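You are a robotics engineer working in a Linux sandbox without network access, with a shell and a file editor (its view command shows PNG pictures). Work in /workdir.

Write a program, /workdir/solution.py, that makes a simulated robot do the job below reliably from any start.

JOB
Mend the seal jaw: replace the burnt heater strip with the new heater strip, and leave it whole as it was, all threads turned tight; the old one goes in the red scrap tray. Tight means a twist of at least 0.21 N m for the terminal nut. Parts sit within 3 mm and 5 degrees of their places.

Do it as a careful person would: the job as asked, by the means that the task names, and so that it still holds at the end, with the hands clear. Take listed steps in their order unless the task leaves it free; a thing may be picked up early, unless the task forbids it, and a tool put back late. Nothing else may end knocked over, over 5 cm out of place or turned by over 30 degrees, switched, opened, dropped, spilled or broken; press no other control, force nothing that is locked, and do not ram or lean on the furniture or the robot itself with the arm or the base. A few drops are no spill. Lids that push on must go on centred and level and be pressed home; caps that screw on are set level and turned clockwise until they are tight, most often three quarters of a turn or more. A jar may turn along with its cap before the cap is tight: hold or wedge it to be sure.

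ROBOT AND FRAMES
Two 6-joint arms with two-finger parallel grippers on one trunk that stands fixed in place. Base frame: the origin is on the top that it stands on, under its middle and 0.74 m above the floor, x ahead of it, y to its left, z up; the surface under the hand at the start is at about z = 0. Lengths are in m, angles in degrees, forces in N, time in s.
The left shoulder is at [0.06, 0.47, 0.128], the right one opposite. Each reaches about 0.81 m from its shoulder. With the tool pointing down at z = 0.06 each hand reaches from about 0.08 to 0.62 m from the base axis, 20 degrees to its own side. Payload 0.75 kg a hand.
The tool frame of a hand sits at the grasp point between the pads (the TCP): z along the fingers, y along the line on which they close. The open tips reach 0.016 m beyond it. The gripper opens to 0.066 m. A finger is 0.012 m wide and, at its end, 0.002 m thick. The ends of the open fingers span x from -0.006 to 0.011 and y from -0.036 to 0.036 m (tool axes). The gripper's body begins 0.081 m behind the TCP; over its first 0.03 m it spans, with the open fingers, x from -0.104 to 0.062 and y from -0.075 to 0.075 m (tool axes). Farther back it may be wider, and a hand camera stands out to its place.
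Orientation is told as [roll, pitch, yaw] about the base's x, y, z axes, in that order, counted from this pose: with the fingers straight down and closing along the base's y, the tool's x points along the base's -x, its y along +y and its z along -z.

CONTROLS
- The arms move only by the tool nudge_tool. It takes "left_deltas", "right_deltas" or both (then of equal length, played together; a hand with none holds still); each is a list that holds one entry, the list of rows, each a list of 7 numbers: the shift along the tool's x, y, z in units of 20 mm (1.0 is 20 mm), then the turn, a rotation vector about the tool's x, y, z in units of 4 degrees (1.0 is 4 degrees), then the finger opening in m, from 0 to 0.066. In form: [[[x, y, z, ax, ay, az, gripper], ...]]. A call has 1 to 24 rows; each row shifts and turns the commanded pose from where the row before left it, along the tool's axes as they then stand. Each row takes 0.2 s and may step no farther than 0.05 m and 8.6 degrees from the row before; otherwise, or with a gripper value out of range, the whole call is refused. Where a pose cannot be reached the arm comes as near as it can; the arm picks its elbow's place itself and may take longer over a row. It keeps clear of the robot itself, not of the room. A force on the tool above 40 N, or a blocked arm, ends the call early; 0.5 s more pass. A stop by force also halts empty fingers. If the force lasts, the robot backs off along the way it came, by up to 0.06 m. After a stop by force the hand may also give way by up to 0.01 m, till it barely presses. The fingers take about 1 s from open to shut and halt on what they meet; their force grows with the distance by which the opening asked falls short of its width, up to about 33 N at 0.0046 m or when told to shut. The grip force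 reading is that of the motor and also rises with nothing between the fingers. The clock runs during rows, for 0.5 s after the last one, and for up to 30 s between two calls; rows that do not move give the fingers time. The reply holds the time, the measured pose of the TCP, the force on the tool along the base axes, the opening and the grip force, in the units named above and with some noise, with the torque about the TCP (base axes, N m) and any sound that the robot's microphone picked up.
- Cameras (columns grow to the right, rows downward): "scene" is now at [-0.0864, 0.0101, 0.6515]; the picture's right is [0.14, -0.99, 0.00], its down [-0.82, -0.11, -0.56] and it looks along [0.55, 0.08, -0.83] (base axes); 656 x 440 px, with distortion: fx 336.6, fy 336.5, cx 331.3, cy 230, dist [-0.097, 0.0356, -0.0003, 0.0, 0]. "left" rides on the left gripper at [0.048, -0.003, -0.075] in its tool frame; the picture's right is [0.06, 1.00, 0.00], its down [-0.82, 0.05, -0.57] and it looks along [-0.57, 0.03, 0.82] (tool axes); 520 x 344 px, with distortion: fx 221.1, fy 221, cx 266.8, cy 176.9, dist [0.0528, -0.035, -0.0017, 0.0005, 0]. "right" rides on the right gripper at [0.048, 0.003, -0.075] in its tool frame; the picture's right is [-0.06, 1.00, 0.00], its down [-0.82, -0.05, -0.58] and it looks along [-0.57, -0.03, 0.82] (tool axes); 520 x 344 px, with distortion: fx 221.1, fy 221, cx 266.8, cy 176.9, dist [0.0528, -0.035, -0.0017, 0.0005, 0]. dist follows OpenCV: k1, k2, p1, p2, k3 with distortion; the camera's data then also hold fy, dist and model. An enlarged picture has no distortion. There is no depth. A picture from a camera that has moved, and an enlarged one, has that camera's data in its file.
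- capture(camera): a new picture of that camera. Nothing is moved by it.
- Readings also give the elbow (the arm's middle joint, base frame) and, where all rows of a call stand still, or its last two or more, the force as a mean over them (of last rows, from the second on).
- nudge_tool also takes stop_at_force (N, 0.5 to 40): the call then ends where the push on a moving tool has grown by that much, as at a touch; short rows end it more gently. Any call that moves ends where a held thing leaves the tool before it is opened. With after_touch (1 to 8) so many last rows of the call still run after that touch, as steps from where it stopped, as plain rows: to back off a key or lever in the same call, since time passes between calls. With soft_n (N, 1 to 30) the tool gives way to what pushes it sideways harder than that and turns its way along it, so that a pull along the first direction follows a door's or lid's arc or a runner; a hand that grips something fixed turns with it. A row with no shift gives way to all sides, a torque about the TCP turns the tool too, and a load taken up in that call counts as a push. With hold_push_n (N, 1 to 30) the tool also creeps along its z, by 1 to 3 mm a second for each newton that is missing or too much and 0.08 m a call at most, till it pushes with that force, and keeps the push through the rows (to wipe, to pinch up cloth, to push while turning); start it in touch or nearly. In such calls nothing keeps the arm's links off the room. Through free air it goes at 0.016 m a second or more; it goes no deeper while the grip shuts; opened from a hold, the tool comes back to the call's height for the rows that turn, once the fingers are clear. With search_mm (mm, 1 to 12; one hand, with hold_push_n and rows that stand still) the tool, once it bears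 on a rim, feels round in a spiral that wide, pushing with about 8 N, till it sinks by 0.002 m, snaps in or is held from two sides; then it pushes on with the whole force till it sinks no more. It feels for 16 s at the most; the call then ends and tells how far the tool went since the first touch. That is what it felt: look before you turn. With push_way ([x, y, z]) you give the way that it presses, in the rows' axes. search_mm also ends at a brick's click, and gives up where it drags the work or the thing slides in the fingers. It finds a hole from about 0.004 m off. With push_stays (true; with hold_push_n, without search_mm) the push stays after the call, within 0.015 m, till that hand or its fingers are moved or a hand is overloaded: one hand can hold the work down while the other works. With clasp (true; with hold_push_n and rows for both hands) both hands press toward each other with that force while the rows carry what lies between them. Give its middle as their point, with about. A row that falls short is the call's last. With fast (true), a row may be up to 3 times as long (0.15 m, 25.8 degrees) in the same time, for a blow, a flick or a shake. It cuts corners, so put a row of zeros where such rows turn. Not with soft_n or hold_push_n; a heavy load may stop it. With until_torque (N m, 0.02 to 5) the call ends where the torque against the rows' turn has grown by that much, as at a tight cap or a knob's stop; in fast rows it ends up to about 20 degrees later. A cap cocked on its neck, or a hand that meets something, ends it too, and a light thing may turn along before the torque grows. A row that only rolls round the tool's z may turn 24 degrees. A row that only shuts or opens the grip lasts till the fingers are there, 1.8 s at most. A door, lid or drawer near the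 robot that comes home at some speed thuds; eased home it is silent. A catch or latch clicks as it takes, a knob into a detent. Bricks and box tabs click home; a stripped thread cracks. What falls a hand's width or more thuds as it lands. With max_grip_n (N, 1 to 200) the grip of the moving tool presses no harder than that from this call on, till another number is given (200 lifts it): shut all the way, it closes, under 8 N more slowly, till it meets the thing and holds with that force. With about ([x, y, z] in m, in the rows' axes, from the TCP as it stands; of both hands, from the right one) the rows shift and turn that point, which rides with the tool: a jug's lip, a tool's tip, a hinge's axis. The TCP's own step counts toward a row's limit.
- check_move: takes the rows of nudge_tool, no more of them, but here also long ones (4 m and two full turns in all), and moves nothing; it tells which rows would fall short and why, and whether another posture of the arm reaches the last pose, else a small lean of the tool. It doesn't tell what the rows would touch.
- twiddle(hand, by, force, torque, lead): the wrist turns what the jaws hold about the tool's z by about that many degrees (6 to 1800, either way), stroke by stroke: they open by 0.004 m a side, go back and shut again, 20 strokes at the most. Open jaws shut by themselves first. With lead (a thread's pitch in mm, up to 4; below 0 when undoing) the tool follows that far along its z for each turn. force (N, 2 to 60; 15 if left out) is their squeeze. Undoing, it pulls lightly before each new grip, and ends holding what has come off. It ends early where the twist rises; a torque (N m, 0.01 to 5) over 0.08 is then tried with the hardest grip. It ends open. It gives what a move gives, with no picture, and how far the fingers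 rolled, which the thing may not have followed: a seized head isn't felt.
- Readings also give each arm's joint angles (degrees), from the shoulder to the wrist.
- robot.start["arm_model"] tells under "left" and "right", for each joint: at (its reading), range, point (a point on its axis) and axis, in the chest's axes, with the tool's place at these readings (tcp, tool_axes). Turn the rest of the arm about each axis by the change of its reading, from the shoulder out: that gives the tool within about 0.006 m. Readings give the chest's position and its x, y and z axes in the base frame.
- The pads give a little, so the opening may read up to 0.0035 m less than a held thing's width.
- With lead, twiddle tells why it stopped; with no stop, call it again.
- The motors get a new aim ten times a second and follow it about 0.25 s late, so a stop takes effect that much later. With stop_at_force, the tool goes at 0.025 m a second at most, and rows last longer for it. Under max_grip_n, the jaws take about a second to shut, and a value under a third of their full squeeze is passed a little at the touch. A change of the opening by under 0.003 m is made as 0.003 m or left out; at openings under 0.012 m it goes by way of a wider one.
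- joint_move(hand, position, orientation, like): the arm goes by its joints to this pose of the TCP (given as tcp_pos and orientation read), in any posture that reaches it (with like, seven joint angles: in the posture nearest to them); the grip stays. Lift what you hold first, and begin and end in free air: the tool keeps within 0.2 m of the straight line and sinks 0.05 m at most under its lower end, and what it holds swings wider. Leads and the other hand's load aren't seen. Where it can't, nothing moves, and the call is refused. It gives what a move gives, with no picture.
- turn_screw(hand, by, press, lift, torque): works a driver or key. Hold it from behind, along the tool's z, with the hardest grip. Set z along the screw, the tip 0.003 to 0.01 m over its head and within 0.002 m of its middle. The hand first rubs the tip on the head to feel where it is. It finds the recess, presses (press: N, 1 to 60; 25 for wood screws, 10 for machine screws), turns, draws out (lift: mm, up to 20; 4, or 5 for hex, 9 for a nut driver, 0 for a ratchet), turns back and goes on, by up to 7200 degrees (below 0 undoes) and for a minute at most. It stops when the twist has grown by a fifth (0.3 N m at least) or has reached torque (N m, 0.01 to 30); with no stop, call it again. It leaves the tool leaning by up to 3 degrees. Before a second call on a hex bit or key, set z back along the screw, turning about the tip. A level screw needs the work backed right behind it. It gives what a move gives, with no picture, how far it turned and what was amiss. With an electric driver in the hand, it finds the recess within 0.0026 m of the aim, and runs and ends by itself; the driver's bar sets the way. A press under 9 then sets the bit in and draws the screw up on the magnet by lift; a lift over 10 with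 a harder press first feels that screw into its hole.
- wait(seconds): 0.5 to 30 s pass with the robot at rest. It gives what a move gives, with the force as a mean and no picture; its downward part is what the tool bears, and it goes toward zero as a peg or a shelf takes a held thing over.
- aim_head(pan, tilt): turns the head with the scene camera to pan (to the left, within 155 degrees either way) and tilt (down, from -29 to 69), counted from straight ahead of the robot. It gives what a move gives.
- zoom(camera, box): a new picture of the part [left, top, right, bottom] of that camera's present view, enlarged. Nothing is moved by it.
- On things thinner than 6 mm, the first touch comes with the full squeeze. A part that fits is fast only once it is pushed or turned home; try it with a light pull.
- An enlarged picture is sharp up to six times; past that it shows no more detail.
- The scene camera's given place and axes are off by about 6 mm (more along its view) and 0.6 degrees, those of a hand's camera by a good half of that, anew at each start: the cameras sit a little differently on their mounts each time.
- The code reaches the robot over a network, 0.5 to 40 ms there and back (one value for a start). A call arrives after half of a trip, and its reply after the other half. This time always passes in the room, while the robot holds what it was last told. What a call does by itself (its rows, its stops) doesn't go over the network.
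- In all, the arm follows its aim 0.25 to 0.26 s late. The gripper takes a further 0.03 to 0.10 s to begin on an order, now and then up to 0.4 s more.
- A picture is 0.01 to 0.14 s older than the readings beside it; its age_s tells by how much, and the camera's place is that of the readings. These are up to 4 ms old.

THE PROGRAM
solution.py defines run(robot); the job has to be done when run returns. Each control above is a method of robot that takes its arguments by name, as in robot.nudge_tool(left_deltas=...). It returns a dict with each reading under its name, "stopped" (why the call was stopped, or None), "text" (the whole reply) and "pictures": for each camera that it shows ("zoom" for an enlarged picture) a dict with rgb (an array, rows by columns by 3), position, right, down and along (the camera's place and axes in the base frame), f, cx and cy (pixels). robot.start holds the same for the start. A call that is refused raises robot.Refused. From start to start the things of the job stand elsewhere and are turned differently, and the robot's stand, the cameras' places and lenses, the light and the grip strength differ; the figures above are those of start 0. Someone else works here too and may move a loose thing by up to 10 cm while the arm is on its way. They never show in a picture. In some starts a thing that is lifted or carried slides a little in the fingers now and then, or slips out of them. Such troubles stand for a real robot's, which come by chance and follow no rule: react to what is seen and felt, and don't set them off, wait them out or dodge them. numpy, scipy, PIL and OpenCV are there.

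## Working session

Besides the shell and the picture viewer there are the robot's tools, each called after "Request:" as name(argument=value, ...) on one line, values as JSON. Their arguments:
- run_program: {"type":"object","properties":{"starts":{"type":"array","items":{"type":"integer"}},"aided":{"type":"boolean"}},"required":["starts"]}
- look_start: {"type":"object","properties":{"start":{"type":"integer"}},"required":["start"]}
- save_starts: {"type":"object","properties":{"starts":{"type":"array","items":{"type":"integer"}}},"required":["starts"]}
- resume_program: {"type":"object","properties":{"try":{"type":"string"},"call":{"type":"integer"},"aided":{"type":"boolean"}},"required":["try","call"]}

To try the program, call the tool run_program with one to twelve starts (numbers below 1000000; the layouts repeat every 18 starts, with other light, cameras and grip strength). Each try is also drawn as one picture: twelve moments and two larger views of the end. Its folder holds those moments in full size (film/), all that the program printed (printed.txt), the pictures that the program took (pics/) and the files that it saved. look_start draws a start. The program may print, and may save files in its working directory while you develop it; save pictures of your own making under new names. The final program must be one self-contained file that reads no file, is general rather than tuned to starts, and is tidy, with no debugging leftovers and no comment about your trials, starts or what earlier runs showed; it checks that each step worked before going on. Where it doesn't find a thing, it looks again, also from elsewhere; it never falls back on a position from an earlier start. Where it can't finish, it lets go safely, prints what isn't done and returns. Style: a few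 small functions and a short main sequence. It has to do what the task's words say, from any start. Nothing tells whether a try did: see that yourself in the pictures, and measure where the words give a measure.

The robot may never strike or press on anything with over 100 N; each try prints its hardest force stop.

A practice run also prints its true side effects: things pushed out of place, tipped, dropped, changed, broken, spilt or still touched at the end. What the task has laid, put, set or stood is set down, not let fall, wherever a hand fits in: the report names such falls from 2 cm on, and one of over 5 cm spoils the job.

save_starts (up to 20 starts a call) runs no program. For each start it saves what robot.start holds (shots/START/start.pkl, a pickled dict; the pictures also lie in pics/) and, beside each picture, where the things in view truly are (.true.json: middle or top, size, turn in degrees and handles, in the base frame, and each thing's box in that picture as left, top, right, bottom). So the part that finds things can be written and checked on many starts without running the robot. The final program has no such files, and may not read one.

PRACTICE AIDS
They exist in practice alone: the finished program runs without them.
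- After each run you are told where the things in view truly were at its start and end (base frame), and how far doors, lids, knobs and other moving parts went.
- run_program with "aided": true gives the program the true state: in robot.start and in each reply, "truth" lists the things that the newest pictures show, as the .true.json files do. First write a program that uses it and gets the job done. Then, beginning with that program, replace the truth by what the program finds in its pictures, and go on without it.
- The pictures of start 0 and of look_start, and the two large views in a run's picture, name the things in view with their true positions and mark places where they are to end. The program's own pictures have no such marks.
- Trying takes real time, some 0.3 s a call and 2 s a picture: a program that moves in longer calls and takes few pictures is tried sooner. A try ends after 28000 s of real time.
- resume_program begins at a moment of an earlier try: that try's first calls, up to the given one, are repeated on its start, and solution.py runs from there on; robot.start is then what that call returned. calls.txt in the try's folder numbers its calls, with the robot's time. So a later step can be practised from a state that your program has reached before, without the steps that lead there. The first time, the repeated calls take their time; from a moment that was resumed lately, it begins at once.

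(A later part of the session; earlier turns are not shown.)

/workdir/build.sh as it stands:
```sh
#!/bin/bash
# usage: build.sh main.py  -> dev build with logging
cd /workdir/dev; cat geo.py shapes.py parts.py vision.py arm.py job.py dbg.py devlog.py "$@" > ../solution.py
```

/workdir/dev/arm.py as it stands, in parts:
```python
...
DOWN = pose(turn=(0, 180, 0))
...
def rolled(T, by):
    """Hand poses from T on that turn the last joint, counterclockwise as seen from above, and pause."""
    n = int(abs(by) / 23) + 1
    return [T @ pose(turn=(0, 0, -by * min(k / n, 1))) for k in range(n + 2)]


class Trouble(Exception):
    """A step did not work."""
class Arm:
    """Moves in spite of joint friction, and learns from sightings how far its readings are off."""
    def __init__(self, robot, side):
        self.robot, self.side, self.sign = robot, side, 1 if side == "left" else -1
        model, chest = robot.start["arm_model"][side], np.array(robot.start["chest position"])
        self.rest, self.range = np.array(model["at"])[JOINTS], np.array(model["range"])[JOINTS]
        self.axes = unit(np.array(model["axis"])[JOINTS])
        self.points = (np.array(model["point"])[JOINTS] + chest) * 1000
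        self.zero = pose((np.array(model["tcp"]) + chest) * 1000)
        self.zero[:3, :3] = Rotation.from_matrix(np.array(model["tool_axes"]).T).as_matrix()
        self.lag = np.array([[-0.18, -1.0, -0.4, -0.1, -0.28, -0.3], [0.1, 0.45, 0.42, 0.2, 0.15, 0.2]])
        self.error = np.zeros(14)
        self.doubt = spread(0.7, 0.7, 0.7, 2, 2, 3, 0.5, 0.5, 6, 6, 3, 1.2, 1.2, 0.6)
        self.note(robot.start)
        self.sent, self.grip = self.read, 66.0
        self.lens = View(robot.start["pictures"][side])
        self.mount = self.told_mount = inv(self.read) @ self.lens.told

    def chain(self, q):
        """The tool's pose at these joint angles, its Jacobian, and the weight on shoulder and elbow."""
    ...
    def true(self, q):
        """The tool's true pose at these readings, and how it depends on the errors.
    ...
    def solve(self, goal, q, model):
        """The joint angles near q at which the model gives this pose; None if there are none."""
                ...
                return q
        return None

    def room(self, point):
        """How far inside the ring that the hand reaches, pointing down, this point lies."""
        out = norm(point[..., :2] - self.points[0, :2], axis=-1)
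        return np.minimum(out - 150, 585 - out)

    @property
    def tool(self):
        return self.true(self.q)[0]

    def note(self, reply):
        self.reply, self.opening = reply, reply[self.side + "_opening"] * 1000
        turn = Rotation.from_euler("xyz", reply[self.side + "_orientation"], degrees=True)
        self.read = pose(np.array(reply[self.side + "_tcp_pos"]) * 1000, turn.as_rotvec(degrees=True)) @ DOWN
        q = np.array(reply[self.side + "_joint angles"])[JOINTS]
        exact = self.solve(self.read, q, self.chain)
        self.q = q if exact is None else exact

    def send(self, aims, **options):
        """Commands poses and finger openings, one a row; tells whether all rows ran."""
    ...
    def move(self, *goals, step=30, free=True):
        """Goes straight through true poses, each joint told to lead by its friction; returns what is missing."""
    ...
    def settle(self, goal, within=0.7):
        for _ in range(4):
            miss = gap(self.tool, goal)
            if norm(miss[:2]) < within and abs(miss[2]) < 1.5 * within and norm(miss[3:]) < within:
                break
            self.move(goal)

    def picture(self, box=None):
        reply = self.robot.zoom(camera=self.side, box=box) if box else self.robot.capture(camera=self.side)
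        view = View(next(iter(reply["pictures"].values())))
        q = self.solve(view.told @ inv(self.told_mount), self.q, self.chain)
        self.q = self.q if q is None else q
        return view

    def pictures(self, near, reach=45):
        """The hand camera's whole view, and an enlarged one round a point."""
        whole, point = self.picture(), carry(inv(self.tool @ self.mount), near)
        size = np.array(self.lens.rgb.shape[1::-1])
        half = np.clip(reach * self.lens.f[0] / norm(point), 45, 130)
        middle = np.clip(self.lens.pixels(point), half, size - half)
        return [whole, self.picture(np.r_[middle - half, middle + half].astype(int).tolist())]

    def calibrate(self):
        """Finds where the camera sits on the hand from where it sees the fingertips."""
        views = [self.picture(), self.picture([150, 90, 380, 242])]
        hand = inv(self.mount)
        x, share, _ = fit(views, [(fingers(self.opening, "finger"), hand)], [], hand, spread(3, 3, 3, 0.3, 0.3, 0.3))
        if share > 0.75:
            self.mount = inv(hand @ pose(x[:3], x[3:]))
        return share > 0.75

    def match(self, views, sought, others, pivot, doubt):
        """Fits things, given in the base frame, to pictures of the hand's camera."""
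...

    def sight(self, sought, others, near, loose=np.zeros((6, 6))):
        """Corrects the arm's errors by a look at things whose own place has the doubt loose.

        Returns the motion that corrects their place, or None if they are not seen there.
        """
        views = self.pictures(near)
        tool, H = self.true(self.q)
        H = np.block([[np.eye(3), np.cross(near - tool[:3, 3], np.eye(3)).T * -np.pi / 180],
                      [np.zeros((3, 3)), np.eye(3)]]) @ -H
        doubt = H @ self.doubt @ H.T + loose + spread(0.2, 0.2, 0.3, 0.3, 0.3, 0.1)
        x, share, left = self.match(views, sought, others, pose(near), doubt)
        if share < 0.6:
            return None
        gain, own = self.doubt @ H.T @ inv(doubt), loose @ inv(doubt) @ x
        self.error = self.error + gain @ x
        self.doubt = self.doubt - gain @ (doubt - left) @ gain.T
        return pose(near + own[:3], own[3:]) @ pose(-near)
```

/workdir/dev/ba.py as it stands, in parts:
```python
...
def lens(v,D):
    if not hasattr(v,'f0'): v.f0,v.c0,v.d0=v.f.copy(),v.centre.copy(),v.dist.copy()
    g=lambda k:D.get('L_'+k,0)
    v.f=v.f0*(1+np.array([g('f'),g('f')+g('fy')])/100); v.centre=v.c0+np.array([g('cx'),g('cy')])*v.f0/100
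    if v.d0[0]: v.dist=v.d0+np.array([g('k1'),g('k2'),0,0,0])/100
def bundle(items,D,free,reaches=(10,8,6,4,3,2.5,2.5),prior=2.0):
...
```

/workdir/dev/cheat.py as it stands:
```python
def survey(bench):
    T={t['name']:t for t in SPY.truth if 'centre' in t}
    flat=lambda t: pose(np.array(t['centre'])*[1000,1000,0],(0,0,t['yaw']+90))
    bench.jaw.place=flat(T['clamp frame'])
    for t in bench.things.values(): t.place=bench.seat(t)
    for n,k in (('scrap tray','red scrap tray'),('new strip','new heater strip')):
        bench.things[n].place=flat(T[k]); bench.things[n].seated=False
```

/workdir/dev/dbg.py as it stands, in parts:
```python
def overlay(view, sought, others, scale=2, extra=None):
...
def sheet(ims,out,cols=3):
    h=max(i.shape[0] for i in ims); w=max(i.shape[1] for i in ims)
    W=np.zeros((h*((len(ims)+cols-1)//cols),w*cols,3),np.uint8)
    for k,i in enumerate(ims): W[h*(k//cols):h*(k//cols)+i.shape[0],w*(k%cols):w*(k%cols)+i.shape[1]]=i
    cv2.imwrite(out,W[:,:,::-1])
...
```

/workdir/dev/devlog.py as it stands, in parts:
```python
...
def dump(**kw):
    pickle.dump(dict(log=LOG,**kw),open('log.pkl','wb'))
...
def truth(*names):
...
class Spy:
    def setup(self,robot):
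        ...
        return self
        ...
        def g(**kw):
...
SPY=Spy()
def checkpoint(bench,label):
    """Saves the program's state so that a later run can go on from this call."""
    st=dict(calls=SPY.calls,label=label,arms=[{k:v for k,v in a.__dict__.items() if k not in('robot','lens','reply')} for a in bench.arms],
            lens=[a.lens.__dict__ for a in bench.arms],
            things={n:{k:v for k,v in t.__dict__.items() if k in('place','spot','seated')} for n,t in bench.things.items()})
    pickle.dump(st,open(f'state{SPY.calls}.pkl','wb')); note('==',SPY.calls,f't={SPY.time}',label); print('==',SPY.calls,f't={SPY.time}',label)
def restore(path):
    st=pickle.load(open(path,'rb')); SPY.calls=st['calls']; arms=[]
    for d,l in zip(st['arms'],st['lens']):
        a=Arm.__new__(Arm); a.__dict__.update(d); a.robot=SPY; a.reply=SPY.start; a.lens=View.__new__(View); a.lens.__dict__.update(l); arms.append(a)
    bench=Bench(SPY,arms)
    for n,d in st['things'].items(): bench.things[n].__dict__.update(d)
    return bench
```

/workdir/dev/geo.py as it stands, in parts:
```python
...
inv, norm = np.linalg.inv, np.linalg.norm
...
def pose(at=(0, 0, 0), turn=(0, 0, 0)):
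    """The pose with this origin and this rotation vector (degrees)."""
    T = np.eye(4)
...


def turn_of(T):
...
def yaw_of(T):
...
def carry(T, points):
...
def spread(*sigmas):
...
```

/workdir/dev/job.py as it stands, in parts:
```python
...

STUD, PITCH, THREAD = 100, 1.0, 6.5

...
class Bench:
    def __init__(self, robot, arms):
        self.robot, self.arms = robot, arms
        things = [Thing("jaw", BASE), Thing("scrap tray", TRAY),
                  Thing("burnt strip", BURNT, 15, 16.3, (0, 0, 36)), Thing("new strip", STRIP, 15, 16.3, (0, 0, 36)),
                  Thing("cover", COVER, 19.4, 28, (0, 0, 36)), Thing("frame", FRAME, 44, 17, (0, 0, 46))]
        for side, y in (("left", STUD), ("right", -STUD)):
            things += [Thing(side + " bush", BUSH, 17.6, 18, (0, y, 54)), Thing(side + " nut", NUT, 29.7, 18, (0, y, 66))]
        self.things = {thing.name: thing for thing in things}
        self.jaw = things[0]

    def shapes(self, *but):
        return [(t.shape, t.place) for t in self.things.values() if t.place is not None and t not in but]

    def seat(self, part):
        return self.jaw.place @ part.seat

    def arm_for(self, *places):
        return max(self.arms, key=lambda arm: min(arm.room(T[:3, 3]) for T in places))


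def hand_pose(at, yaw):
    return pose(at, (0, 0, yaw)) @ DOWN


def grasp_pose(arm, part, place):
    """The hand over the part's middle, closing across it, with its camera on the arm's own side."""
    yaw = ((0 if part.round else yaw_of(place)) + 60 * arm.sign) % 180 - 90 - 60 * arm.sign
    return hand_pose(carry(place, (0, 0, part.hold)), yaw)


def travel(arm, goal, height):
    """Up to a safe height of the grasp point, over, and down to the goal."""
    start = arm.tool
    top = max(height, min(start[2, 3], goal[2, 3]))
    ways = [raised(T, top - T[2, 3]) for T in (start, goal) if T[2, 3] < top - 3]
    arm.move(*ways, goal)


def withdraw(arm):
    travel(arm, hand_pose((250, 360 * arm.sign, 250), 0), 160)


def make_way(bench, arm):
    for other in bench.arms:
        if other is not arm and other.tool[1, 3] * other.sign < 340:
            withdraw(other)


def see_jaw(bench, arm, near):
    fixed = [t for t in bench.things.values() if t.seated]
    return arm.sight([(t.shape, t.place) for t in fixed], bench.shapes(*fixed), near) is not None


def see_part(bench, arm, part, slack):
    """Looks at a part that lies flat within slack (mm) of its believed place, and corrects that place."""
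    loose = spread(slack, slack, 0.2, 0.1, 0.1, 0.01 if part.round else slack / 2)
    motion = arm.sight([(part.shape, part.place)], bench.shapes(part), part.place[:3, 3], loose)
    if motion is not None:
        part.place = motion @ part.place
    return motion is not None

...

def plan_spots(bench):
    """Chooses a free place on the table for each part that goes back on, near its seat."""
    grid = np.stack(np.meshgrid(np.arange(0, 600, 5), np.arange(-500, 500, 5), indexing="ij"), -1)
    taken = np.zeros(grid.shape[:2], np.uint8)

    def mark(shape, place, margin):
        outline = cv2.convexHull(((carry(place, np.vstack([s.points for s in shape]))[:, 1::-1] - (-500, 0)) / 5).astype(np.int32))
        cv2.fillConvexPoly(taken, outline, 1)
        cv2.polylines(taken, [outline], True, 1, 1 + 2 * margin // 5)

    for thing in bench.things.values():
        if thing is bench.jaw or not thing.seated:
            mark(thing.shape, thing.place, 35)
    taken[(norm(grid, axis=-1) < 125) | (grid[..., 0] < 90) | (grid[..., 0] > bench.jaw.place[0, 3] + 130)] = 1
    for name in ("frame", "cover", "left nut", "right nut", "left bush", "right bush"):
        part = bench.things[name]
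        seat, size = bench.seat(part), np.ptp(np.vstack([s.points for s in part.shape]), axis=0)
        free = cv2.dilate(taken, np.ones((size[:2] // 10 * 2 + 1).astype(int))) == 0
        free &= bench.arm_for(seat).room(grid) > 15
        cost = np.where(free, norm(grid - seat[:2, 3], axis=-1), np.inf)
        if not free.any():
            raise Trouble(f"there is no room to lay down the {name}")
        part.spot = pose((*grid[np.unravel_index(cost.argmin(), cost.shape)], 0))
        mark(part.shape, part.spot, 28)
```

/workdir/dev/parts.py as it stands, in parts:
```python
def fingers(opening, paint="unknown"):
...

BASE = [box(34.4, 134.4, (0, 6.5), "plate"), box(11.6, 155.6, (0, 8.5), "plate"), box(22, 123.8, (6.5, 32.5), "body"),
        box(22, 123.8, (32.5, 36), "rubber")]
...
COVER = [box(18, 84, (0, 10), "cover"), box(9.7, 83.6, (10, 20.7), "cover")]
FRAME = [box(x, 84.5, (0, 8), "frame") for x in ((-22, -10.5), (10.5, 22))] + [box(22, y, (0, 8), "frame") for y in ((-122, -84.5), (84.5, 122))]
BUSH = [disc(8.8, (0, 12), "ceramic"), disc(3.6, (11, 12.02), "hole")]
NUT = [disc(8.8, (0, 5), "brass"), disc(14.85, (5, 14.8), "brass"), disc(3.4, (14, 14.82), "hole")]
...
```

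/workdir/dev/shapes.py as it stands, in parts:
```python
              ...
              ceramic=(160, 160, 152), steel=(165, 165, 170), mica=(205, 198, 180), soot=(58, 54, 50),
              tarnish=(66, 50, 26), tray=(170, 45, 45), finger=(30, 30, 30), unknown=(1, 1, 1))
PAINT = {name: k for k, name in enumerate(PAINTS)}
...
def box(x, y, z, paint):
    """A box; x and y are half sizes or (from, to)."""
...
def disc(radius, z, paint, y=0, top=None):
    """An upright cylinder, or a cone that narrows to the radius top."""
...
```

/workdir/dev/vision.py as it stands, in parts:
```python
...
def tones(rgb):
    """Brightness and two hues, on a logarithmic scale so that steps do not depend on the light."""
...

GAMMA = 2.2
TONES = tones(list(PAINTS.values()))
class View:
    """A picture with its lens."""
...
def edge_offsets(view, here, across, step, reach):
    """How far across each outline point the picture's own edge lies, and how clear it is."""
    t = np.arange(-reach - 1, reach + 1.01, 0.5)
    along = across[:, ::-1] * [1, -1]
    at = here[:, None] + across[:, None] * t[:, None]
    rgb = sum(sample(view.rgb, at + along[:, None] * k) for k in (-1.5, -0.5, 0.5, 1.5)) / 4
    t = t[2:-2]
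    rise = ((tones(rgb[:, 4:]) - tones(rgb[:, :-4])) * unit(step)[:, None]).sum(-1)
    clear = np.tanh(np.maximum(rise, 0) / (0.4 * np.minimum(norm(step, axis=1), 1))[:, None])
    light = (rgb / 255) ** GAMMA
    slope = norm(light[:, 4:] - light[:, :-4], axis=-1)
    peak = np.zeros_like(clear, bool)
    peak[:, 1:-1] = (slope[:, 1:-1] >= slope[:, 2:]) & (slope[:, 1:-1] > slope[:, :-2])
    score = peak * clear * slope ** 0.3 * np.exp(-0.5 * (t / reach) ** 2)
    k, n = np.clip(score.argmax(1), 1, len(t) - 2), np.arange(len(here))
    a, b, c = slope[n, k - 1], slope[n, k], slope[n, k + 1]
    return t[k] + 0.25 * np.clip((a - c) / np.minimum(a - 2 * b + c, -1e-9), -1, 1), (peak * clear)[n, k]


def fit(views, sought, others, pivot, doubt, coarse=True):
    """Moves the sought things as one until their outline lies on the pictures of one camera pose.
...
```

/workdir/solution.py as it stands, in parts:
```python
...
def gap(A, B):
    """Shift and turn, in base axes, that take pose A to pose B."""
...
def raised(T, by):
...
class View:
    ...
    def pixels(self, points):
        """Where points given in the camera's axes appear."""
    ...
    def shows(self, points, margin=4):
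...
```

View /workdir/pics/m.png

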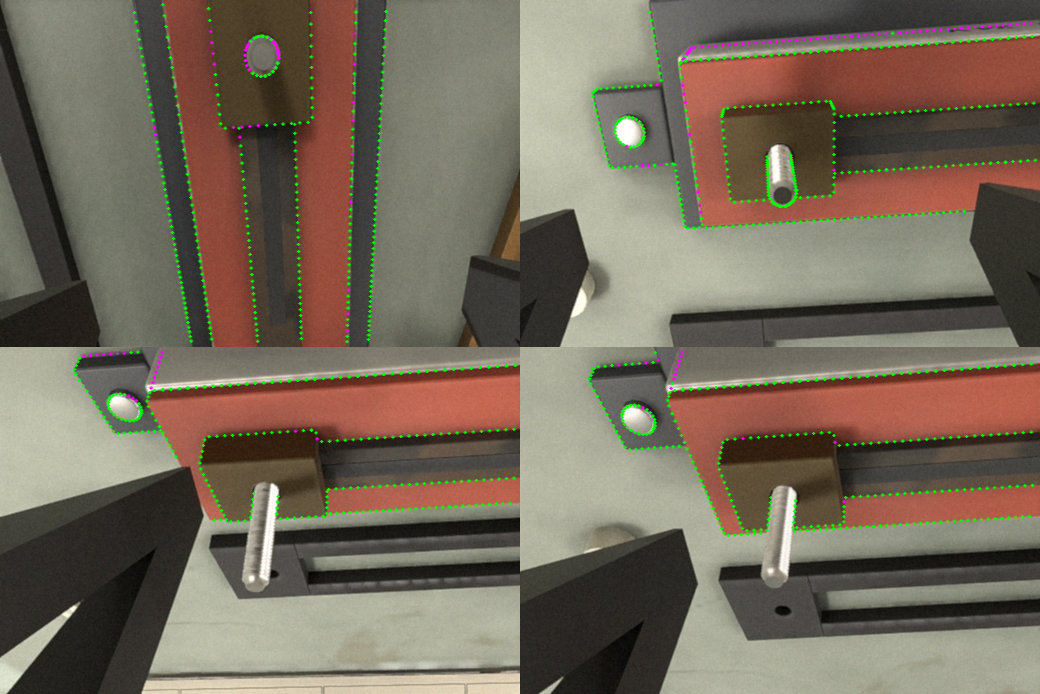

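```bash
cd /workdir/dev; python3 - <<'E'
s=open('parts.py').read()
a=s.index('BASE = ['); b=s.index('COVER =')
s=s[:a]+'''def strip(middle, ends):
    return [box(7, 86, (0, 4), middle)] + [solid for y in (-100, 100) for solid in (
        box(11, (y - 14, y + 14), (0, 10), ends), disc(3.4, (9, 10.02), "hole", y))]


BASE = [box(34.3, 134, (0, 6.5), "plate"), box(11.5, 155.6, (0, 6.6), "plate"),
        box(22, 123.7, (6.5, 32), "body"), box(22, 123.7, (32, 36), "rubber")]
BASE += [solid for y in (-1, 1) for solid in (disc(4.5, (6.6, 10), "steel", 146 * y), disc(3, (36, 72), "steel", 100 * y))]
STRIP, BURNT = strip("mica", "brass"), strip("soot", "tarnish")
'''+s[b:]
s=s.replace('for y in ((-122, -84.5), (84.5, 122))]','for y in ((-122, -84.5), (84.5, 122))]\nFRAME += [disc(3.5, (7, 8.02), "shade", y) for y in (-100, 100)]')
open('parts.py','w').write(s)
s=open('shapes.py').read()
s=s.replace("tarnish=(66","shade=(16, 16, 16), tarnish=(66")
open('shapes.py','w').write(s)
s=open('vision.py').read()
s=s.replace("    return t[k] + 0.25 * np.clip((a - c) / np.minimum(a - 2 * b + c, -1e-9), -1, 1), (peak * clear)[n, k]",
"    between = 0.25 * np.clip((a - c) / np.minimum(a - 2 * b + c, -1e-9), -1, 1)\n    return t[k] + between - BLOOM * np.tanh(3 * step[:, 0]), (peak * clear)[n, k]")
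s=s.replace("GAMMA = 2.2","GAMMA, BLOOM = 2.2, 0.25")
open('vision.py','w').write(s)
E
cat > off.py <<'E'
import pickle,sys
for f in 'geo shapes parts vision arm job dbg'.split(): exec(open(f'/workdir/dev/{f}.py').read())
def mkview(d):
    v=View.__new__(View); v.__dict__.update(d); v.rgb=v.rgb.astype(np.float32); v.tones=tones(v.rgb); return v
def loadlog(*runs): return [e for r in runs for e in pickle.load(open(f'/workdir/runs/{r}/log.pkl','rb'))['log']]
def groups(e): return [[(globals()[n] if n!='?' else fingers(e['opening']),T) for n,T in g] for g in e['seen']]
def mkarm(k,side):
    class R: start=pickle.load(open(f'/workdir/shots/{k}/start.pkl','rb'))
    return Arm(R,side)
E
cat > b2.py <<'E'
exec(open('/workdir/dev/off.py').read())
from scipy.optimize import least_squares
A=mkarm(4,'right'); J=pose((250,-50,0)); obs=[]
for e in loadlog('009_start4','010_start4','011_start4'):
    if e['seen'][0][0][0]!='BASE' or e['side']!='right': continue
    s,o=groups(e); s=[(a,e['M']@T) for a,T in s]; piv=e['M']@e['pivot']
    x,share,left=fit([mkview(v) for v in e['views']],s,o,piv,spread(2,2,2,1,1,1),False)
    M=piv@pose(x[:3],x[3:])@inv(piv); obs.append((e['q'],M@s[0][1],M@piv,left,share,e.get('call',0))); mount=e['mount']
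pickle.dump((obs,mount),open('obs4.pkl','wb'))
E
cat > b3.py <<'E'
exec(open('/workdir/dev/off.py').read())
from scipy.optimize import least_squares
A=mkarm(4,'right'); J=pose((250,-50,0)); obs,mount=pickle.load(open('obs4.pkl','rb'))
sig=np.array([1,1,1,2,2,3,.7,.7,6,6,3,1.5,1.5,1.5,.5,.5,.5,1,1,1])
def res(p,raw=False):
    A.error=p[:14]; out=[]
    for q,T,piv,left,share,k in obs:
        C=pose(turn=p[17:20])@A.true(q)[0]@pose(turn=p[14:17])@mount
        pred=inv(C)@J@inv(T)@piv; d=inv(pred)@piv; x=np.r_[d[:3,3],turn_of(d)]
        out.append(x if raw else np.linalg.solve(np.linalg.cholesky(left+spread(.2,.2,.2,.15,.15,.1)),x))
    return np.array(out) if raw else np.r_[np.ravel(out),p/sig]
r=least_squares(res,np.zeros(20),loss='soft_l1'); print(r.x)
for o,x in zip(obs,res(r.x,True)): print(o[5],round(o[4],2),A.chain(o[0])[0][:3,3].round(),round(yaw_of(A.chain(o[0])[0])),x,np.sqrt(np.diag(o[3])))
E
python3 b2.py; python3 b3.py
```

```text
[ 0.11  1.12 -0.46 -1.12  1.42  2.46  0.1   0.08  0.74  1.78  1.05 -0.4   0.43 -1.96 -0.41 -0.29  0.05  1.03 -0.62  0.34]
0 0.98 [ 251. -149.  165.] 90 [ 0.04  0.13  0.75 -0.19 -0.04 -0.06] [0.12 0.15 0.48 0.14 0.12 0.06]
0 0.95 [ 250. -146.  119.] 92 [ 0.16 -0.   -0.18  0.03 -0.04 -0.02] [0.07 0.11 0.27 0.09 0.08 0.04]
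0 0.87 [ 248. -146.  119.] -88 [-0.31  0.39  0.17 -0.62 -0.34  0.33] [0.09 0.16 0.42 0.24 0.12 0.19]
73 0.87 [ 251. -149.  133.] 90 [-0.07 -0.16  1.09  0.52 -0.08 -0.01] [0.05 0.08 0.21 0.13 0.06 0.06]
76 0.87 [ 250. -147.   98.] 92 [-0.01  0.1   0.09  0.5  -0.03  0.05] [0.06 0.07 0.17 0.12 0.06 0.05]
108 0.82 [ 249. -150.  123.] 92 [-0.13 -0.17  0.88  0.59 -0.08  0.04] [0.05 0.07 0.19 0.16 0.06 0.05]
111 0.89 [ 249. -148.   86.] 92 [-0.15  0.07  0.03 -0.1  -0.11 -0.02] [0.05 0.05 0.17 0.1  0.07 0.06]
126 0.98 [247. -48. 112.] 92 [-0.41 -2.32  1.    0.12 -0.19  0.01] [0.03 0.7  0.2  0.28 0.06 0.05]
129 0.96 [249. -49.  76.] 92 [-0.09 -2.14  0.85  0.05 -0.3   0.03] [0.03 0.91 0.26 0.26 0.1  0.05]
143 0.89 [248. -48. 112.] 92 [ 0.08 -1.7  -0.1   0.49  0.43 -0.07] [0.03 0.64 0.17 0.31 0.09 0.06]
146 0.92 [250. -49.  77.] 92 [-0.06 -1.56 -0.16  0.36 -0.09 -0.07] [0.04 0.65 0.15 0.22 0.11 0.05]
171 0.94 [ 249. -109.  115.] 92 [ 0.21 -0.02  0.21  0.06  0.26 -0.06] [0.06 0.12 0.26 0.19 0.09 0.05]
175 0.88 [ 247. -150.  117.] 2 [ 1.16  0.18 -0.76 -0.74  1.8  -0.06] [0.08 0.08 0.25 0.12 0.11 0.05]
179 0.91 [ 246. -150.  121.] -43 [-0.09 -0.11 -0.69 -0.72 -0.41 -0.06] [0.07 0.11 0.22 0.12 0.11 0.07]
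183 0.95 [246. -51. 105.] 2 [ 0.81 -0.77 -0.59  0.37  1.69  0.13] [0.06 0.47 0.16 0.2  0.09 0.04]
188 0.9 [ 218. -121.   84.] 1 [ 0.03 -0.03 -0.03  0.2   0.09  0.08] [0.12 0.07 0.14 0.07 0.11 0.07]
193 0.93 [ 216. -122.  107.] 1 [ 0.26  0.01 -0.35 -0.01  0.13 -0.04] [0.11 0.09 0.17 0.11 0.13 0.08]
197 0.95 [246.  -8. 115.] 93 [ 0.1  -1.72 -0.    0.65  0.21 -0.05] [0.06 0.64 0.31 0.31 0.1  0.06]
```

```bash
cd /workdir/dev
python3 - <<'E'
exec(open('/workdir/dev/off.py').read())
A=mkarm(4,'right'); print(A.points,A.axes,A.rest,A.zero[:3,3]); print(carry(inv(A.zero),A.points))
for e in (2,5,10,15,20,30):
    q=A.rest.copy(); q[2]=e; T=A.chain(q)[0]; w=carry(T,carry(inv(A.zero),A.points[4])); print(e,norm(w-A.points[1]))
for r in (100,130,160,200):
  for z in (17,130):
    print(r,z,A.solve(hand_pose((60+r*.8,-470+r*.6,z),60),A.rest,A.chain))
E
```

```text
[[  60.2 -469.9   79.8]
 [  60.2 -469.9  127.8]
 [  99.3 -438.8  429.6]
 [ 254.7 -315.4  454.8]
 [ 332.3 -253.7  467.4]
 [ 331.3 -254.6  362.6]] [[ 0.    0.    1.  ]
 [-0.62  0.78  0.  ]
 [-0.62  0.78  0.  ]
 [ 0.78  0.62  0.13]
 [-0.62  0.78 -0.  ]
 [-0.01 -0.01 -1.  ]] [38.47 -1.83 84.59 -0.04 97.96 38.24] [ 330.5 -255.3  267.6]
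[[ 269.31 -212.2   191.91]
 [ 269.72 -212.6   143.91]
 [ 233.15 -184.12 -158.47]
 [  77.6   -61.42 -186.03]
 [  -0.07   -0.06 -199.81]
 [   0.02   -0.09  -95.01]]
2 603.9100251523452
5 604.9789080158356
10 605.8388524259376
15 605.5456591065638
20 604.0998863293183
30 597.7638034633304
100 17 [ 36.86 -37.7  165.74  -0.02  52.01 -23.18]
100 130 [ 36.86 -51.68 147.57  -0.02  84.16 -23.19]
130 17 [ 36.86 -28.51 161.12  -0.02  47.43 -23.17]
130 130 [ 36.86 -43.84 144.53  -0.02  79.35 -23.18]
160 17 [ 36.87 -20.99 156.08  -0.02  44.95 -23.17]
160 130 [ 36.87 -36.51 140.91  -0.02  75.64 -23.18]
200 17 [ 36.87 -12.62 148.9   -0.02  43.76 -23.17]
200 130 [ 36.87 -27.5  135.29  -0.02  72.26 -23.18]
```

```bash
cd /workdir/dev; python3 - <<'E'
s=open('arm.py').read()
a=s.index("    def room(self"); b=s.index("    @property")
s=s[:a]+'''    def room(self, wrist):
        """The margin with which the wrist can be at these points: not stretched, folded or at the mast."""
        shoulder, out = self.points[1], wrist - self.points[1]
        span = norm(out[..., :2], axis=-1)
        past = np.clip(-(out[..., :2] @ shoulder[:2]) / span ** 2, 0, 1)
        mast = norm(shoulder[:2] + out[..., :2] * past[..., None], axis=-1)
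        return np.min([594 - norm(out, axis=-1), span - 140, mast - 172], axis=0)

'''+s[b:]
s=s.replace("n = int(abs(by) / 23) + 1","n = int(abs(by) / 23.9) + 1")
a=s.index("    def pictures(self"); b=s.index("    def calibrate")
s=s[:a]+'''    def pictures(self, *points):
        """The hand camera's whole view, and enlarged ones round those of the points that it shows."""
        views, size = [self.picture()], np.array(self.lens.rgb.shape[1::-1])
        for point in carry(inv(self.tool @ self.mount), points):
            if self.lens.shows(point, 12):
                half = np.clip(45 * self.lens.f[0] / norm(point), 45, 110) * np.array([1.2, 0.8])
                middle = np.clip(self.lens.pixels(point), half, size - half)
                views.append(self.picture(np.r_[middle - half, middle + half].astype(int).tolist()))
        return views

'''+s[b:]
s=s.replace("def sight(self, sought, others, near, loose","def sight(self, views, sought, others, near, loose").replace("        views = self.pictures(near)\n","")
s=s.replace("        self.sent, self.grip = self.read, 66.0\n","        self.sent, self.grip = self.read, 66.0\n        self.load, self.held = None, None\n")
open('arm.py','w').write(s)
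s=open('job.py').read()
a=s.index("def hand_pose"); b=s.index("def plan_spots")
new='''def hand_pose(at, yaw):
    return pose(at, (0, 0, yaw)) @ DOWN


def grips(arm, part):
    """Hand poses in the part's frame that close across its middle, the most upright first."""
    leans = [(0, a) for a in range(7 if part.round else 1)] + [(-a * arm.sign, 0) for a in (4, 8, 12, 16, 20)]
    return [pose((0, 0, part.hold - 16 + norm(lean) / 12), (*lean, 0)) @ hand_pose((0, 0, 16), -90 * arm.sign)
            for lean in leans]


def facing(arm, part, place):
    """The same place of a symmetric part, counted so that the hand's camera is on the arm's own side."""
    yaw = yaw_of(place)
    wanted = 0 if part.round else (yaw - 30 * arm.sign + 90) % 180 - 90 + 30 * arm.sign
    return place @ pose(turn=(0, 0, wanted - yaw))


def wrists(arm, part, grip, place):
    """Where the wrist is while the part lies at that place, and while it is carried over it."""
    low = carry(facing(arm, part, place) @ grip, (0, 0, -200))
    return np.array([low, low + (0, 0, CARRY - place[2, 3])])


def choose_grip(bench, part, *places):
    """The arm and the most upright grip that serve all these places, or None."""
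    ways = [(k, -arm.room(wrists(arm, part, grip, places[-1])).min(), arm, grip)
            for arm in bench.arms for k, grip in enumerate(grips(arm, part))
            if all(arm.room(wrists(arm, part, grip, T)).min() > 0 for T in places)]
    return min(ways, key=lambda way: way[:2])[2:] if ways else None


def travel(arm, goal, height):
    """Up to a safe height of the grasp point, over, and down to the goal."""
    start = arm.tool
    top = max(height, min(start[2, 3], goal[2, 3]))
    ways = [raised(T, top - T[2, 3]) for T in (start, goal) if T[2, 3] < top - 3]
    arm.move(*ways, goal)


def withdraw(arm):
    travel(arm, hand_pose((250, 360 * arm.sign, 250), 0), 120)


def make_way(bench, arm):
    for other in bench.arms:
        if other is not arm and other.tool[1, 3] * other.sign < 340:
            withdraw(other)


def marks(part, place):
    """The points of a part that tell most about its place."""
    return carry(place, [(0, y, 8) for y in ((0,) if part.round else (-90, 0, 90))])


def see_jaw(bench, arm, part):
    """Corrects the arm's errors by a look at the jaw round the part's seat."""
    seat, fixed = bench.seat(part), [t for t in bench.things.values() if t.seated]
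    views = arm.pictures(*marks(part, seat))
    return arm.sight(views, [(t.shape, t.place) for t in fixed], bench.shapes(*fixed), seat[:3, 3]) is not None


def see_part(bench, arm, part, slack):
    """Looks at a part that lies flat within slack (mm) of its believed place, and corrects that place."""
    loose = spread(slack, slack, 0.2, 0.1, 0.1, 0.01 if part.round else slack / 2)
    views = arm.pictures(*marks(part, part.place))
    motion = arm.sight(views, [(part.shape, part.place)], bench.shapes(part), part.place[:3, 3], loose)
    if motion is not None:
        part.place = motion @ part.place
    return motion is not None


def see_held(bench, arm):
    """Corrects the held part's pose in the hand by a look at it."""
    part = arm.load
    views, others = arm.pictures(*marks(part, arm.tool @ arm.held)), bench.shapes(part)
    doubt = spread(0.5, 2, 2, 2, 1, 0.01 if part.round else 1.5)
    x, share, _ = arm.match(views, [(part.shape, part.place)], others, part.place, doubt)
    if share > 0.5:
        arm.held = arm.held @ pose(x[:3], x[3:])
    return share > 0.5


def approach(bench, arm, part, grip):
    """Brings the open fingers round the part, looking at it on the way down."""
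    make_way(bench, arm)
    arm.grip = min(part.width + 16, 66)
    part.place = facing(arm, part, part.place)
    travel(arm, raised(part.place @ grip, 40), 112)
    for height, slack in ((14, 5), (0, 1)):
        if part.seated:
            see_jaw(bench, arm, part)
        else:
            see_part(bench, arm, part, slack)
        arm.move(raised(part.place @ grip, height))
    arm.settle(part.place @ grip)


def take(bench, arm, part, grip):
    approach(bench, arm, part, grip)
    arm.send([0])
    arm.load, arm.held = part, inv(arm.tool) @ part.place
    note("shut", part.name, arm.opening, gap(part.place @ grip, arm.tool))
    miss = arm.move(raised(arm.tool, CARRY - part.place[2, 3] if part.seated else 30), step=12, free=False)
    note("lifted", arm.opening, miss)
    part.seated = False
    see_held(bench, arm)


def unscrew(bench, arm, nut, grip):
    """Turns the nut off its stud stroke by stroke, and keeps hold of it."""
    approach(bench, arm, nut, grip)
    wide, held = arm.grip, inv(arm.tool) @ nut.place
    if arm.sign > 0:
        arm.send(rolled(arm.sent, STROKE))
    for turned in range(STROKE, 360 * (TURNS + 3), STROKE):
        back = rolled(raised(arm.sent, PITCH * STROKE / 360), -STROKE)
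        arm.send([wide] + back + [0] + back[-3::-1])
        note("stroke", turned, arm.opening, gap(nut.place, arm.tool)[:3])
        if turned > 360 * TURNS:
            before = arm.tool
            if arm.move(raised(before, 11), free=False)[2] < 6:
                break
            arm.move(before, free=False)
    else:
        raise Trouble(f"the {nut.name} does not come off")
    arm.move(raised(arm.tool, 10), free=False)
    if arm.sign > 0:
        arm.send(rolled(arm.sent, -STROKE))
    arm.load, arm.held, nut.seated = nut, held, False
    see_held(bench, arm)


def release(arm, place):
    part, arm.load = arm.load, None
    part.place = place
    arm.send([min(part.width + 16, 66)])
    arm.move(raised(arm.tool, 36))


def lay_down(bench, arm, place):
    part = arm.load
    goal = facing(arm, part, place) @ inv(arm.held)
    travel(arm, raised(goal, 20), CARRY + part.hold)
    miss = arm.move(raised(goal, -3), step=8, free=False)
    note("down", part.name, miss, arm.opening)
    release(arm, facing(arm, part, place))
    see_part(bench, arm, part, 2)


'''
s=s[:a]+new+s[b:]
s=s.replace("STUD, PITCH, THREAD = 100, 1.0, 6.5","STUD, TIP, CARRY = 100, 73, 86\nPITCH, TURNS, STROKE = 1.0, 6, 165")
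s=s.replace('''    def shapes(self, *but):
''','''    def shapes(self, *but):
        for arm in self.arms:
            if arm.load:
                arm.load.place = arm.tool @ arm.held
''')
a=s.index("    def arm_for"); b=s.index("def hand_pose")
s=s[:a].rstrip()+"\n\n\n"+s[b:]
s=s.replace("free &= bench.arm_for(seat).room(grid) > 15","arm, grip = choose_grip(bench, part, seat)\n        free &= arm.room(np.dstack([grid, 0 * taken])[:, :, None] + wrists(arm, part, grip, pose())).min(-1) > 8")
s=s.replace('BURNT, 15, 16.3','BURNT, 14, 16').replace('STRIP, 15, 16.3','STRIP, 14, 16')
s=s.replace("(norm(grid, axis=-1) < 125) | (grid[..., 0] < 90) | ","(norm(grid, axis=-1) < 80) | (grid[..., 0] < 60) | ")
open('job.py','w').write(s)
s=open('devlog.py').read()
s=s.replace("if k not in('robot','lens','reply')} for a in bench.arms],","if k not in('robot','lens','reply','load')} for a in bench.arms], loads=[a.load and a.load.name for a in bench.arms],")
s=s.replace("    return bench","    for a,n in zip(arms,st.get('loads',[None,None])): a.load=n and bench.things[n]\n    return bench")
open('devlog.py','w').write(s)
E
cat > e5.py <<'E'
def fit_on(bench, arm, lesson):
    part=arm.load; seat=bench.seat(part)
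    top=10 if part.name=='cover' else TIP-seat[2,3]
    arm.error,arm.doubt=lesson[0].copy(),lesson[1].copy()
    travel(arm, raised(seat@inv(arm.held), CARRY-seat[2,3]), CARRY+part.hold)
    see_held(bench,arm); see_jaw(bench,arm,part)
    goal=seat@inv(arm.held); note('held',arm.held[:3,3],turn_of(arm.held@DOWN))
    arm.move(raised(goal,top+4),free=False); arm.settle(raised(goal,top+4),0.4)
    arm.picture(); note('above',gap(raised(goal,top+4),arm.tool),truth(part.name.split()[-1 if 'strip' not in part.name else 0]))
    if 'nut' in part.name: return goal
    for h in (top-6,top-14,-3):
        miss=arm.move(raised(goal,max(h,-3)),step=3,free=False); arm.picture(); note('in',h,miss,truth(part.name.split()[-1 if 'strip' not in part.name else 0]))
        if miss[2]<-6.5: raise Trouble('blocked')
    part.seated=True; release(arm,seat); see_part(bench,arm,part,1.5); note('seated',gap(seat,part.place))
def run(robot):
    robot=SPY.setup(robot); bench=restore('/workdir/runs/010_start4/state162.pkl'); T=bench.things; L,R=bench.arms
    T['cover'].place=pose((158,-54,0),(0,0,-10)); T['new strip'].place=pose((283,-367,0),(0,0,-71))
    try:
        R.move(hand_pose((250,-120,150),90))
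        p=T['burnt strip']; tray=raised(T['scrap tray'].place,4); a,g=choose_grip(bench,p,p.place,tray); note(a.side,turn_of(g@DOWN))
        take(bench,a,p,g); lay_down(bench,a,tray); note(p.place[:3,3],truth('burnt')); checkpoint(bench,'scrapped')
        for n in ('new strip','cover','frame','right bush','left bush'):
            p=T[n]; seat=bench.seat(p); a,g=choose_grip(bench,p,p.place,seat); note(n,a.side,turn_of(g@DOWN))
            make_way(bench,a); a.grip=p.width+16; travel(a,raised(seat@g,30),112); see_jaw(bench,a,p); lesson=(a.error.copy(),a.doubt.copy())
            take(bench,a,p,g); checkpoint(bench,n+' held')
            if n=='new strip': a.picture([200,60,330,290])
            fit_on(bench,a,lesson); checkpoint(bench,n+' on')
    except Trouble as e: print(e)
    finally:
        dump()
E
cd ..; ./build.sh cheat.py e5.py; python3 -m pyflakes solution.py 2>&1 | head
```

```text
python3.13: No module named pyflakes
```

Request:
resume_program(try="010_start4", call=162, aided=true)

```text
start 4: the program ran to its end; ended at 430 s after 153 calls; force stops 0; side effects: sj frame is still touched; picture: runs/012_start4/film.png
truly, at the start (base frame, m): new heater strip middle [0.311, -0.311, 0.005], turned -165.0 degrees; seal cover middle [0.25, -0.05, 0.047], turned -90.0 degrees; clamp frame middle [0.25, -0.05, 0.05], turned -90.0 degrees; terminal nut middle [0.25, 0.05, 0.073], turned -90.0 degrees; terminal nut middle [0.25, -0.15, 0.073], turned -90.0 degrees; red scrap tray top [0.36, 0.23, 0.004], turned -90.0 degrees; red scrap tray middle [0.36, 0.23, 0.015], turned -90.0 degrees; leaflet middle [0.58, -0.176, 0.133], turned -93.0 degrees
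truly, at the end (base frame, m): new heater strip middle [0.251, -0.051, 0.041], turned -90.0 degrees; seal cover middle [0.251, -0.051, 0.047], turned -90.0 degrees; clamp frame middle [0.254, -0.049, 0.078], turned -90.0 degrees; ceramic bush middle [0.181, 0.12, 0.006], turned -90.0 degrees; ceramic bush middle [0.306, -0.234, 0.006], turned -90.0 degrees; terminal nut middle [0.162, 0.075, 0.008], turned -88.0 degrees; terminal nut middle [0.161, -0.181, 0.008], turned 87.0 degrees; burnt heater strip middle [0.365, 0.226, 0.009], turned -90.0 degrees; red scrap tray top [0.366, 0.229, 0.004], turned -90.0 degrees; red scrap tray middle [0.366, 0.229, 0.015], turned -90.0 degrees; leaflet middle [0.58, -0.176, 0.133], turned -93.0 degrees
== 188 t=332.3 scrapped
== 209 t=354.0 new strip held
== 234 t=372.5 new strip on
== 253 t=385.1 cover held
== 277 t=401.6 cover on
== 298 t=416.4 frame held
blocked
cost {'nudge_tool': (69, 186, 126), 'capture': (35, 36, 0), 'zoom': (49, 32, 0)} real 267
```

```bash
cd /workdir; cut -c1-200 runs/012_start4/notes.txt | sed 's/ sd .*//; s/BASE+[A-Z+]*/JAW/'
```

```text
left [ -0.  -0. -90.]
  [168] t=313.5 JAW share 0.88 x [ 0.31 -0.41 -1.12  0.04  0.67 -0.04]
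  [172] t=315.5 JAW share 0.88 x [-0.56 -0.3  -0.43 -0.    0.08 -0.04]
shut burnt strip 13.299999999999999 [ 0.89 -0.9  -0.08 -0.14  0.06  0.03]
lifted 13.299999999999999 [ 0.25 -0.92  7.86 -0.83 -0.18  0.07]
  [181] t=323.9 BURNT share 0.93 x [ 0.82  0.15 -0.46 -0.31 -0.5   0.06]
down burnt strip [-0.47  1.19 -3.42  0.59 -0.02 -0.27] 13.299999999999999
  [188] t=332.3 BURNT share 0.86 x [ 4.71 -1.63  1.26 -0.13 -0.4   0.4 ]
[360.63 229.62   4.  ] [('burnt heater strip', [0.365, 0.226, 0.009], -90.0, 0)]
== 188 t=332.3 scrapped
new strip right [ 0. -0. 90.]
  [193] t=341.2 BASE share 0.94 x [-0.13  0.21  0.35  0.05 -0.4   0.05]
  [197] t=346.0 STRIP share 0.94 x [-2.98  1.17  0.02  0.15 -0.26 -0.2 ]
  [201] t=347.6 STRIP share 0.94 x [ 0.07  0.01 -0.15  0.01 -0.12 -0.05]
shut new strip 13.299999999999999 [-0.34 -0.7   0.66 -0.04  0.09 -0.07]
lifted 13.299999999999999 [ 2.24  0.57  1.7   0.1  -0.38  0.17]
  [209] t=354.0 STRIP share 0.93 x [ 0.26  0.04 -0.73  0.5  -0.13 -0.28]
== 209 t=354.0 new strip held
  [214] t=358.1 STRIP share 0.95 x [ 0.33 -0.51  1.35 -0.59  0.04  0.18]
  [217] t=358.1 BASE share 0.89 x [ 0.34  0.45 -0.23  0.05  0.53  0.03]
held [-0.09 -0.03 16.05] [ 0.05 -0.07 90.03]
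above [ 0.46  0.38 -1.91 -0.24  0.06  0.1 ] [('new heater strip', [0.251, -0.051, 0.081], -90.0, 0)]
in 31.0 [ 1.42  0.4   7.27  0.76 -0.47  0.15] [('new heater strip', [0.25, -0.051, 0.066], -90.0, 1)]
in 23.0 [ 0.86 -0.4   3.81  0.04 -0.11 -0.18] [('new heater strip', [0.25, -0.05, 0.061], -90.0, 0)]
in -3 [ 0.77 -0.78 -2.27 -0.27 -0.03  0.27] [('new heater strip', [0.25, -0.049, 0.041], -90.0, 0)]
  [234] t=372.5 STRIP share 0.96 x [ 0.16  1.12 -0.37  0.02 -0.01 -0.14]
seated [ 0.15  0.68 -0.01  0.   -0.   -0.14]
== 234 t=372.5 new strip on
cover right [ 6.28 -6.28 89.84]
  [238] t=374.7 JAW share 0.86 x [-0.04 -1.26  0.43  0.09  0.13 -0.09]
  [242] t=378.0 COVER share 0.75 x [-0.04  2.16 -1.52  0.03  0.07  0.57]
  [246] t=379.6 COVER share 0.74 x [-0.15 -0.14  0.4  -0.    0.14 -0.02]
shut cover 19.2 [-0.53  0.99 -0.52 -0.    0.07 -0.06]
lifted 19.2 [-0.35 -0.25  3.82  0.31  0.02  0.09]
  [253] t=385.1 COVER share 0.78 x [-0.62 -0.51 -0.15 -0.25  0.16 -0.01]
== 253 t=385.1 cover held
  [257] t=388.0 COVER share 0.92 x [-0.03 -0.24  0.01  0.14  0.06  0.02]
  [260] t=388.0 JAW share 0.00 x [0. 0. 0. 0. 0. 0.]
held [ 3.33 -0.07 27.94] [ 6.23  6.48 89.78]
above [ 1.02  1.67 -0.55  0.19 -0.18  0.08] [('seal cover', [0.252, -0.051, 0.061], -90.0, 1)]
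in 4 [ 0.84  0.47  1.42  0.14 -0.23  0.06] [('seal cover', [0.25, -0.053, 0.05], -90.0, 0)]
in -4 [-0.11 -0.94 -1.85 -0.17 -0.05  0.07] [('seal cover', [0.251, -0.051, 0.047], -90.0, 0)]
in -3 [-0.11 -1.04 -1.85 -0.28  0.05  0.09] [('seal cover', [0.252, -0.051, 0.047], -90.0, 0)]
  [277] t=401.6 COVER share 0.94 x [ 1.47  0.33 -1.17  0.18 -0.14 -0.01]
seated [ 0.34  0.14 -0.01  0.01 -0.01  0.05]
== 277 t=401.6 cover on
frame right [ 0. -0. 90.]
  [281] t=403.7 JAW share 0.62 x [-0.69 -1.47  2.13 -0.29  0.44  0.21]
  [285] t=406.7 FRAME share 0.72 x [-1.13  2.69 -1.84 -0.25 -0.16  0.03]
  [289] t=408.3 FRAME share 0.67 x [-0.18 -0.24 -0.19 -0.   -0.21  0.02]
shut frame 43.1 [ 0.41  0.45 -0.2   0.04 -0.01 -0.08]
lifted 43.1 [ 0.1  -1.26  4.28  0.13 -0.37  0.06]
  [298] t=416.4 FRAME share 0.54 x [ 0.4  -0.79  0.23  0.03 -0.05 -0.23]
== 298 t=416.4 frame held
  [302] t=419.2 FRAME share 0.61 x [ 0.01 -0.02 -0.   -0.01 -0.01  0.01]
  [305] t=419.2 JAW share 0.70 x [ 0.22  0.9  -0.5  -0.07 -0.13  0.1 ]
held [ 1.27 -0.01 16.57] [ 0.06 -0.02 90.14]
above [ 1.68  1.07 -0.08 -0.05 -0.32  0.06] [('clamp frame', [0.253, -0.052, 0.082], -90.0, 0)]
in 21.0 [-1.   -1.66 -6.02 -0.45  0.05  0.04] [('clamp frame', [0.253, -0.051, 0.078], -90.0, 0)]
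in 13.0 [ -1.57  -2.88 -14.19  -1.38   0.61   0.04] [('clamp frame', [0.254, -0.049, 0.078], -90.0, 0)]
```

```bash
cd /workdir/dev; cat > b4.py <<'E'
exec(open('/workdir/dev/off.py').read()); exec(open('/workdir/dev/ba.py').read())
import sys
log=loadlog('010_start4','012_start4')
def frame(D):
    g=type('G',(),D)
    return [box(x,g.wl,(0,g.h),'frame') for x in ((-g.w,-g.ww),(g.ww,g.w))]+[box(g.w,y,(0,g.h),'frame') for y in ((-g.l,-g.wl),(g.wl,g.l))]+[disc(g.r,(g.h-1,g.h+.02),'shade',y) for y in (-g.hy,g.hy)]
def cover(D):
    g=type('G',(),D); return [box(g.w,g.l,(0,g.h),'cover'),box(g.rw,g.rl,(g.h,g.rh),'cover')]
def strp(D):
    g=type('G',(),D); return [box(g.mw,86,(0,g.mh),'mica')]+[s for y in (-1,1) for s in (box(g.w,sorted((y*g.b0,y*g.b1)),(0,g.h),'brass'),disc(g.r,(g.h-1,g.h+.02),'hole',y*100))]
ims=[]
for name,mk,D,free in (('FRAME',frame,dict(w=22,ww=10.5,wl=84.5,l=122,h=8,r=3.5,hy=100),'ww wl l h r'),('COVER',cover,dict(w=18,l=84,h=10,rw=9.7,rl=83.6,rh=20.7),'h rw rl rh'),('STRIP',strp,dict(mw=7,mh=4,w=11,b0=86,b1=114,h=10,r=3.4),'mw mh b0 b1 r')):
    items=[]
    for e in log:
        if e['seen'][0][0][0]!=name or e['share']<0.5: continue
        s,o=groups(e); items.append(dict(views=[mkview(v) for v in e['views']],make=mk,T=e['M']@s[0][1],others=o,pivot=e['pivot'],spread=[3,3,3,2,2,2],k=e['call']))
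    print(name,[i['k'] for i in items]); D=bundle(items,D,free.split()+['L_bias'] if 0 else free.split(),reaches=(6,4,3,2.5,2.5))
    for it in [i for i in items if len(i['views'])>2][:1]:
        ims+=[overlay(v,[(mk(D),it['T'])],it['others'],1) for v in it['views'][:3]]
sheet(ims,'/workdir/pics/m.png',3)
E
python3 b4.py
```

```text
FRAME [134, 140, 285, 289, 298, 302]
0.18489001442988715 {'ww': (11.13, 0.04), 'wl': (84.91, 0.48), 'l': (121.83, 0.1), 'h': (7.7, 0.36), 'r': (3.78, 0.05)}
COVER [153, 242, 246, 253, 257, 277]
0.30169813862691325 {'h': (9.71, 0.93), 'rw': (9.83, 0.06), 'rl': (83.22, 0.58), 'rh': (20.9, 0.97)}
STRIP [197, 201, 209, 214, 234]
0.25833991589024663 {'mw': (7.02, 0.04), 'mh': (3.6, 0.1), 'b0': (86.67, 0.15), 'b1': (114.26, 0.18), 'r': (3.6, 0.05)}
```

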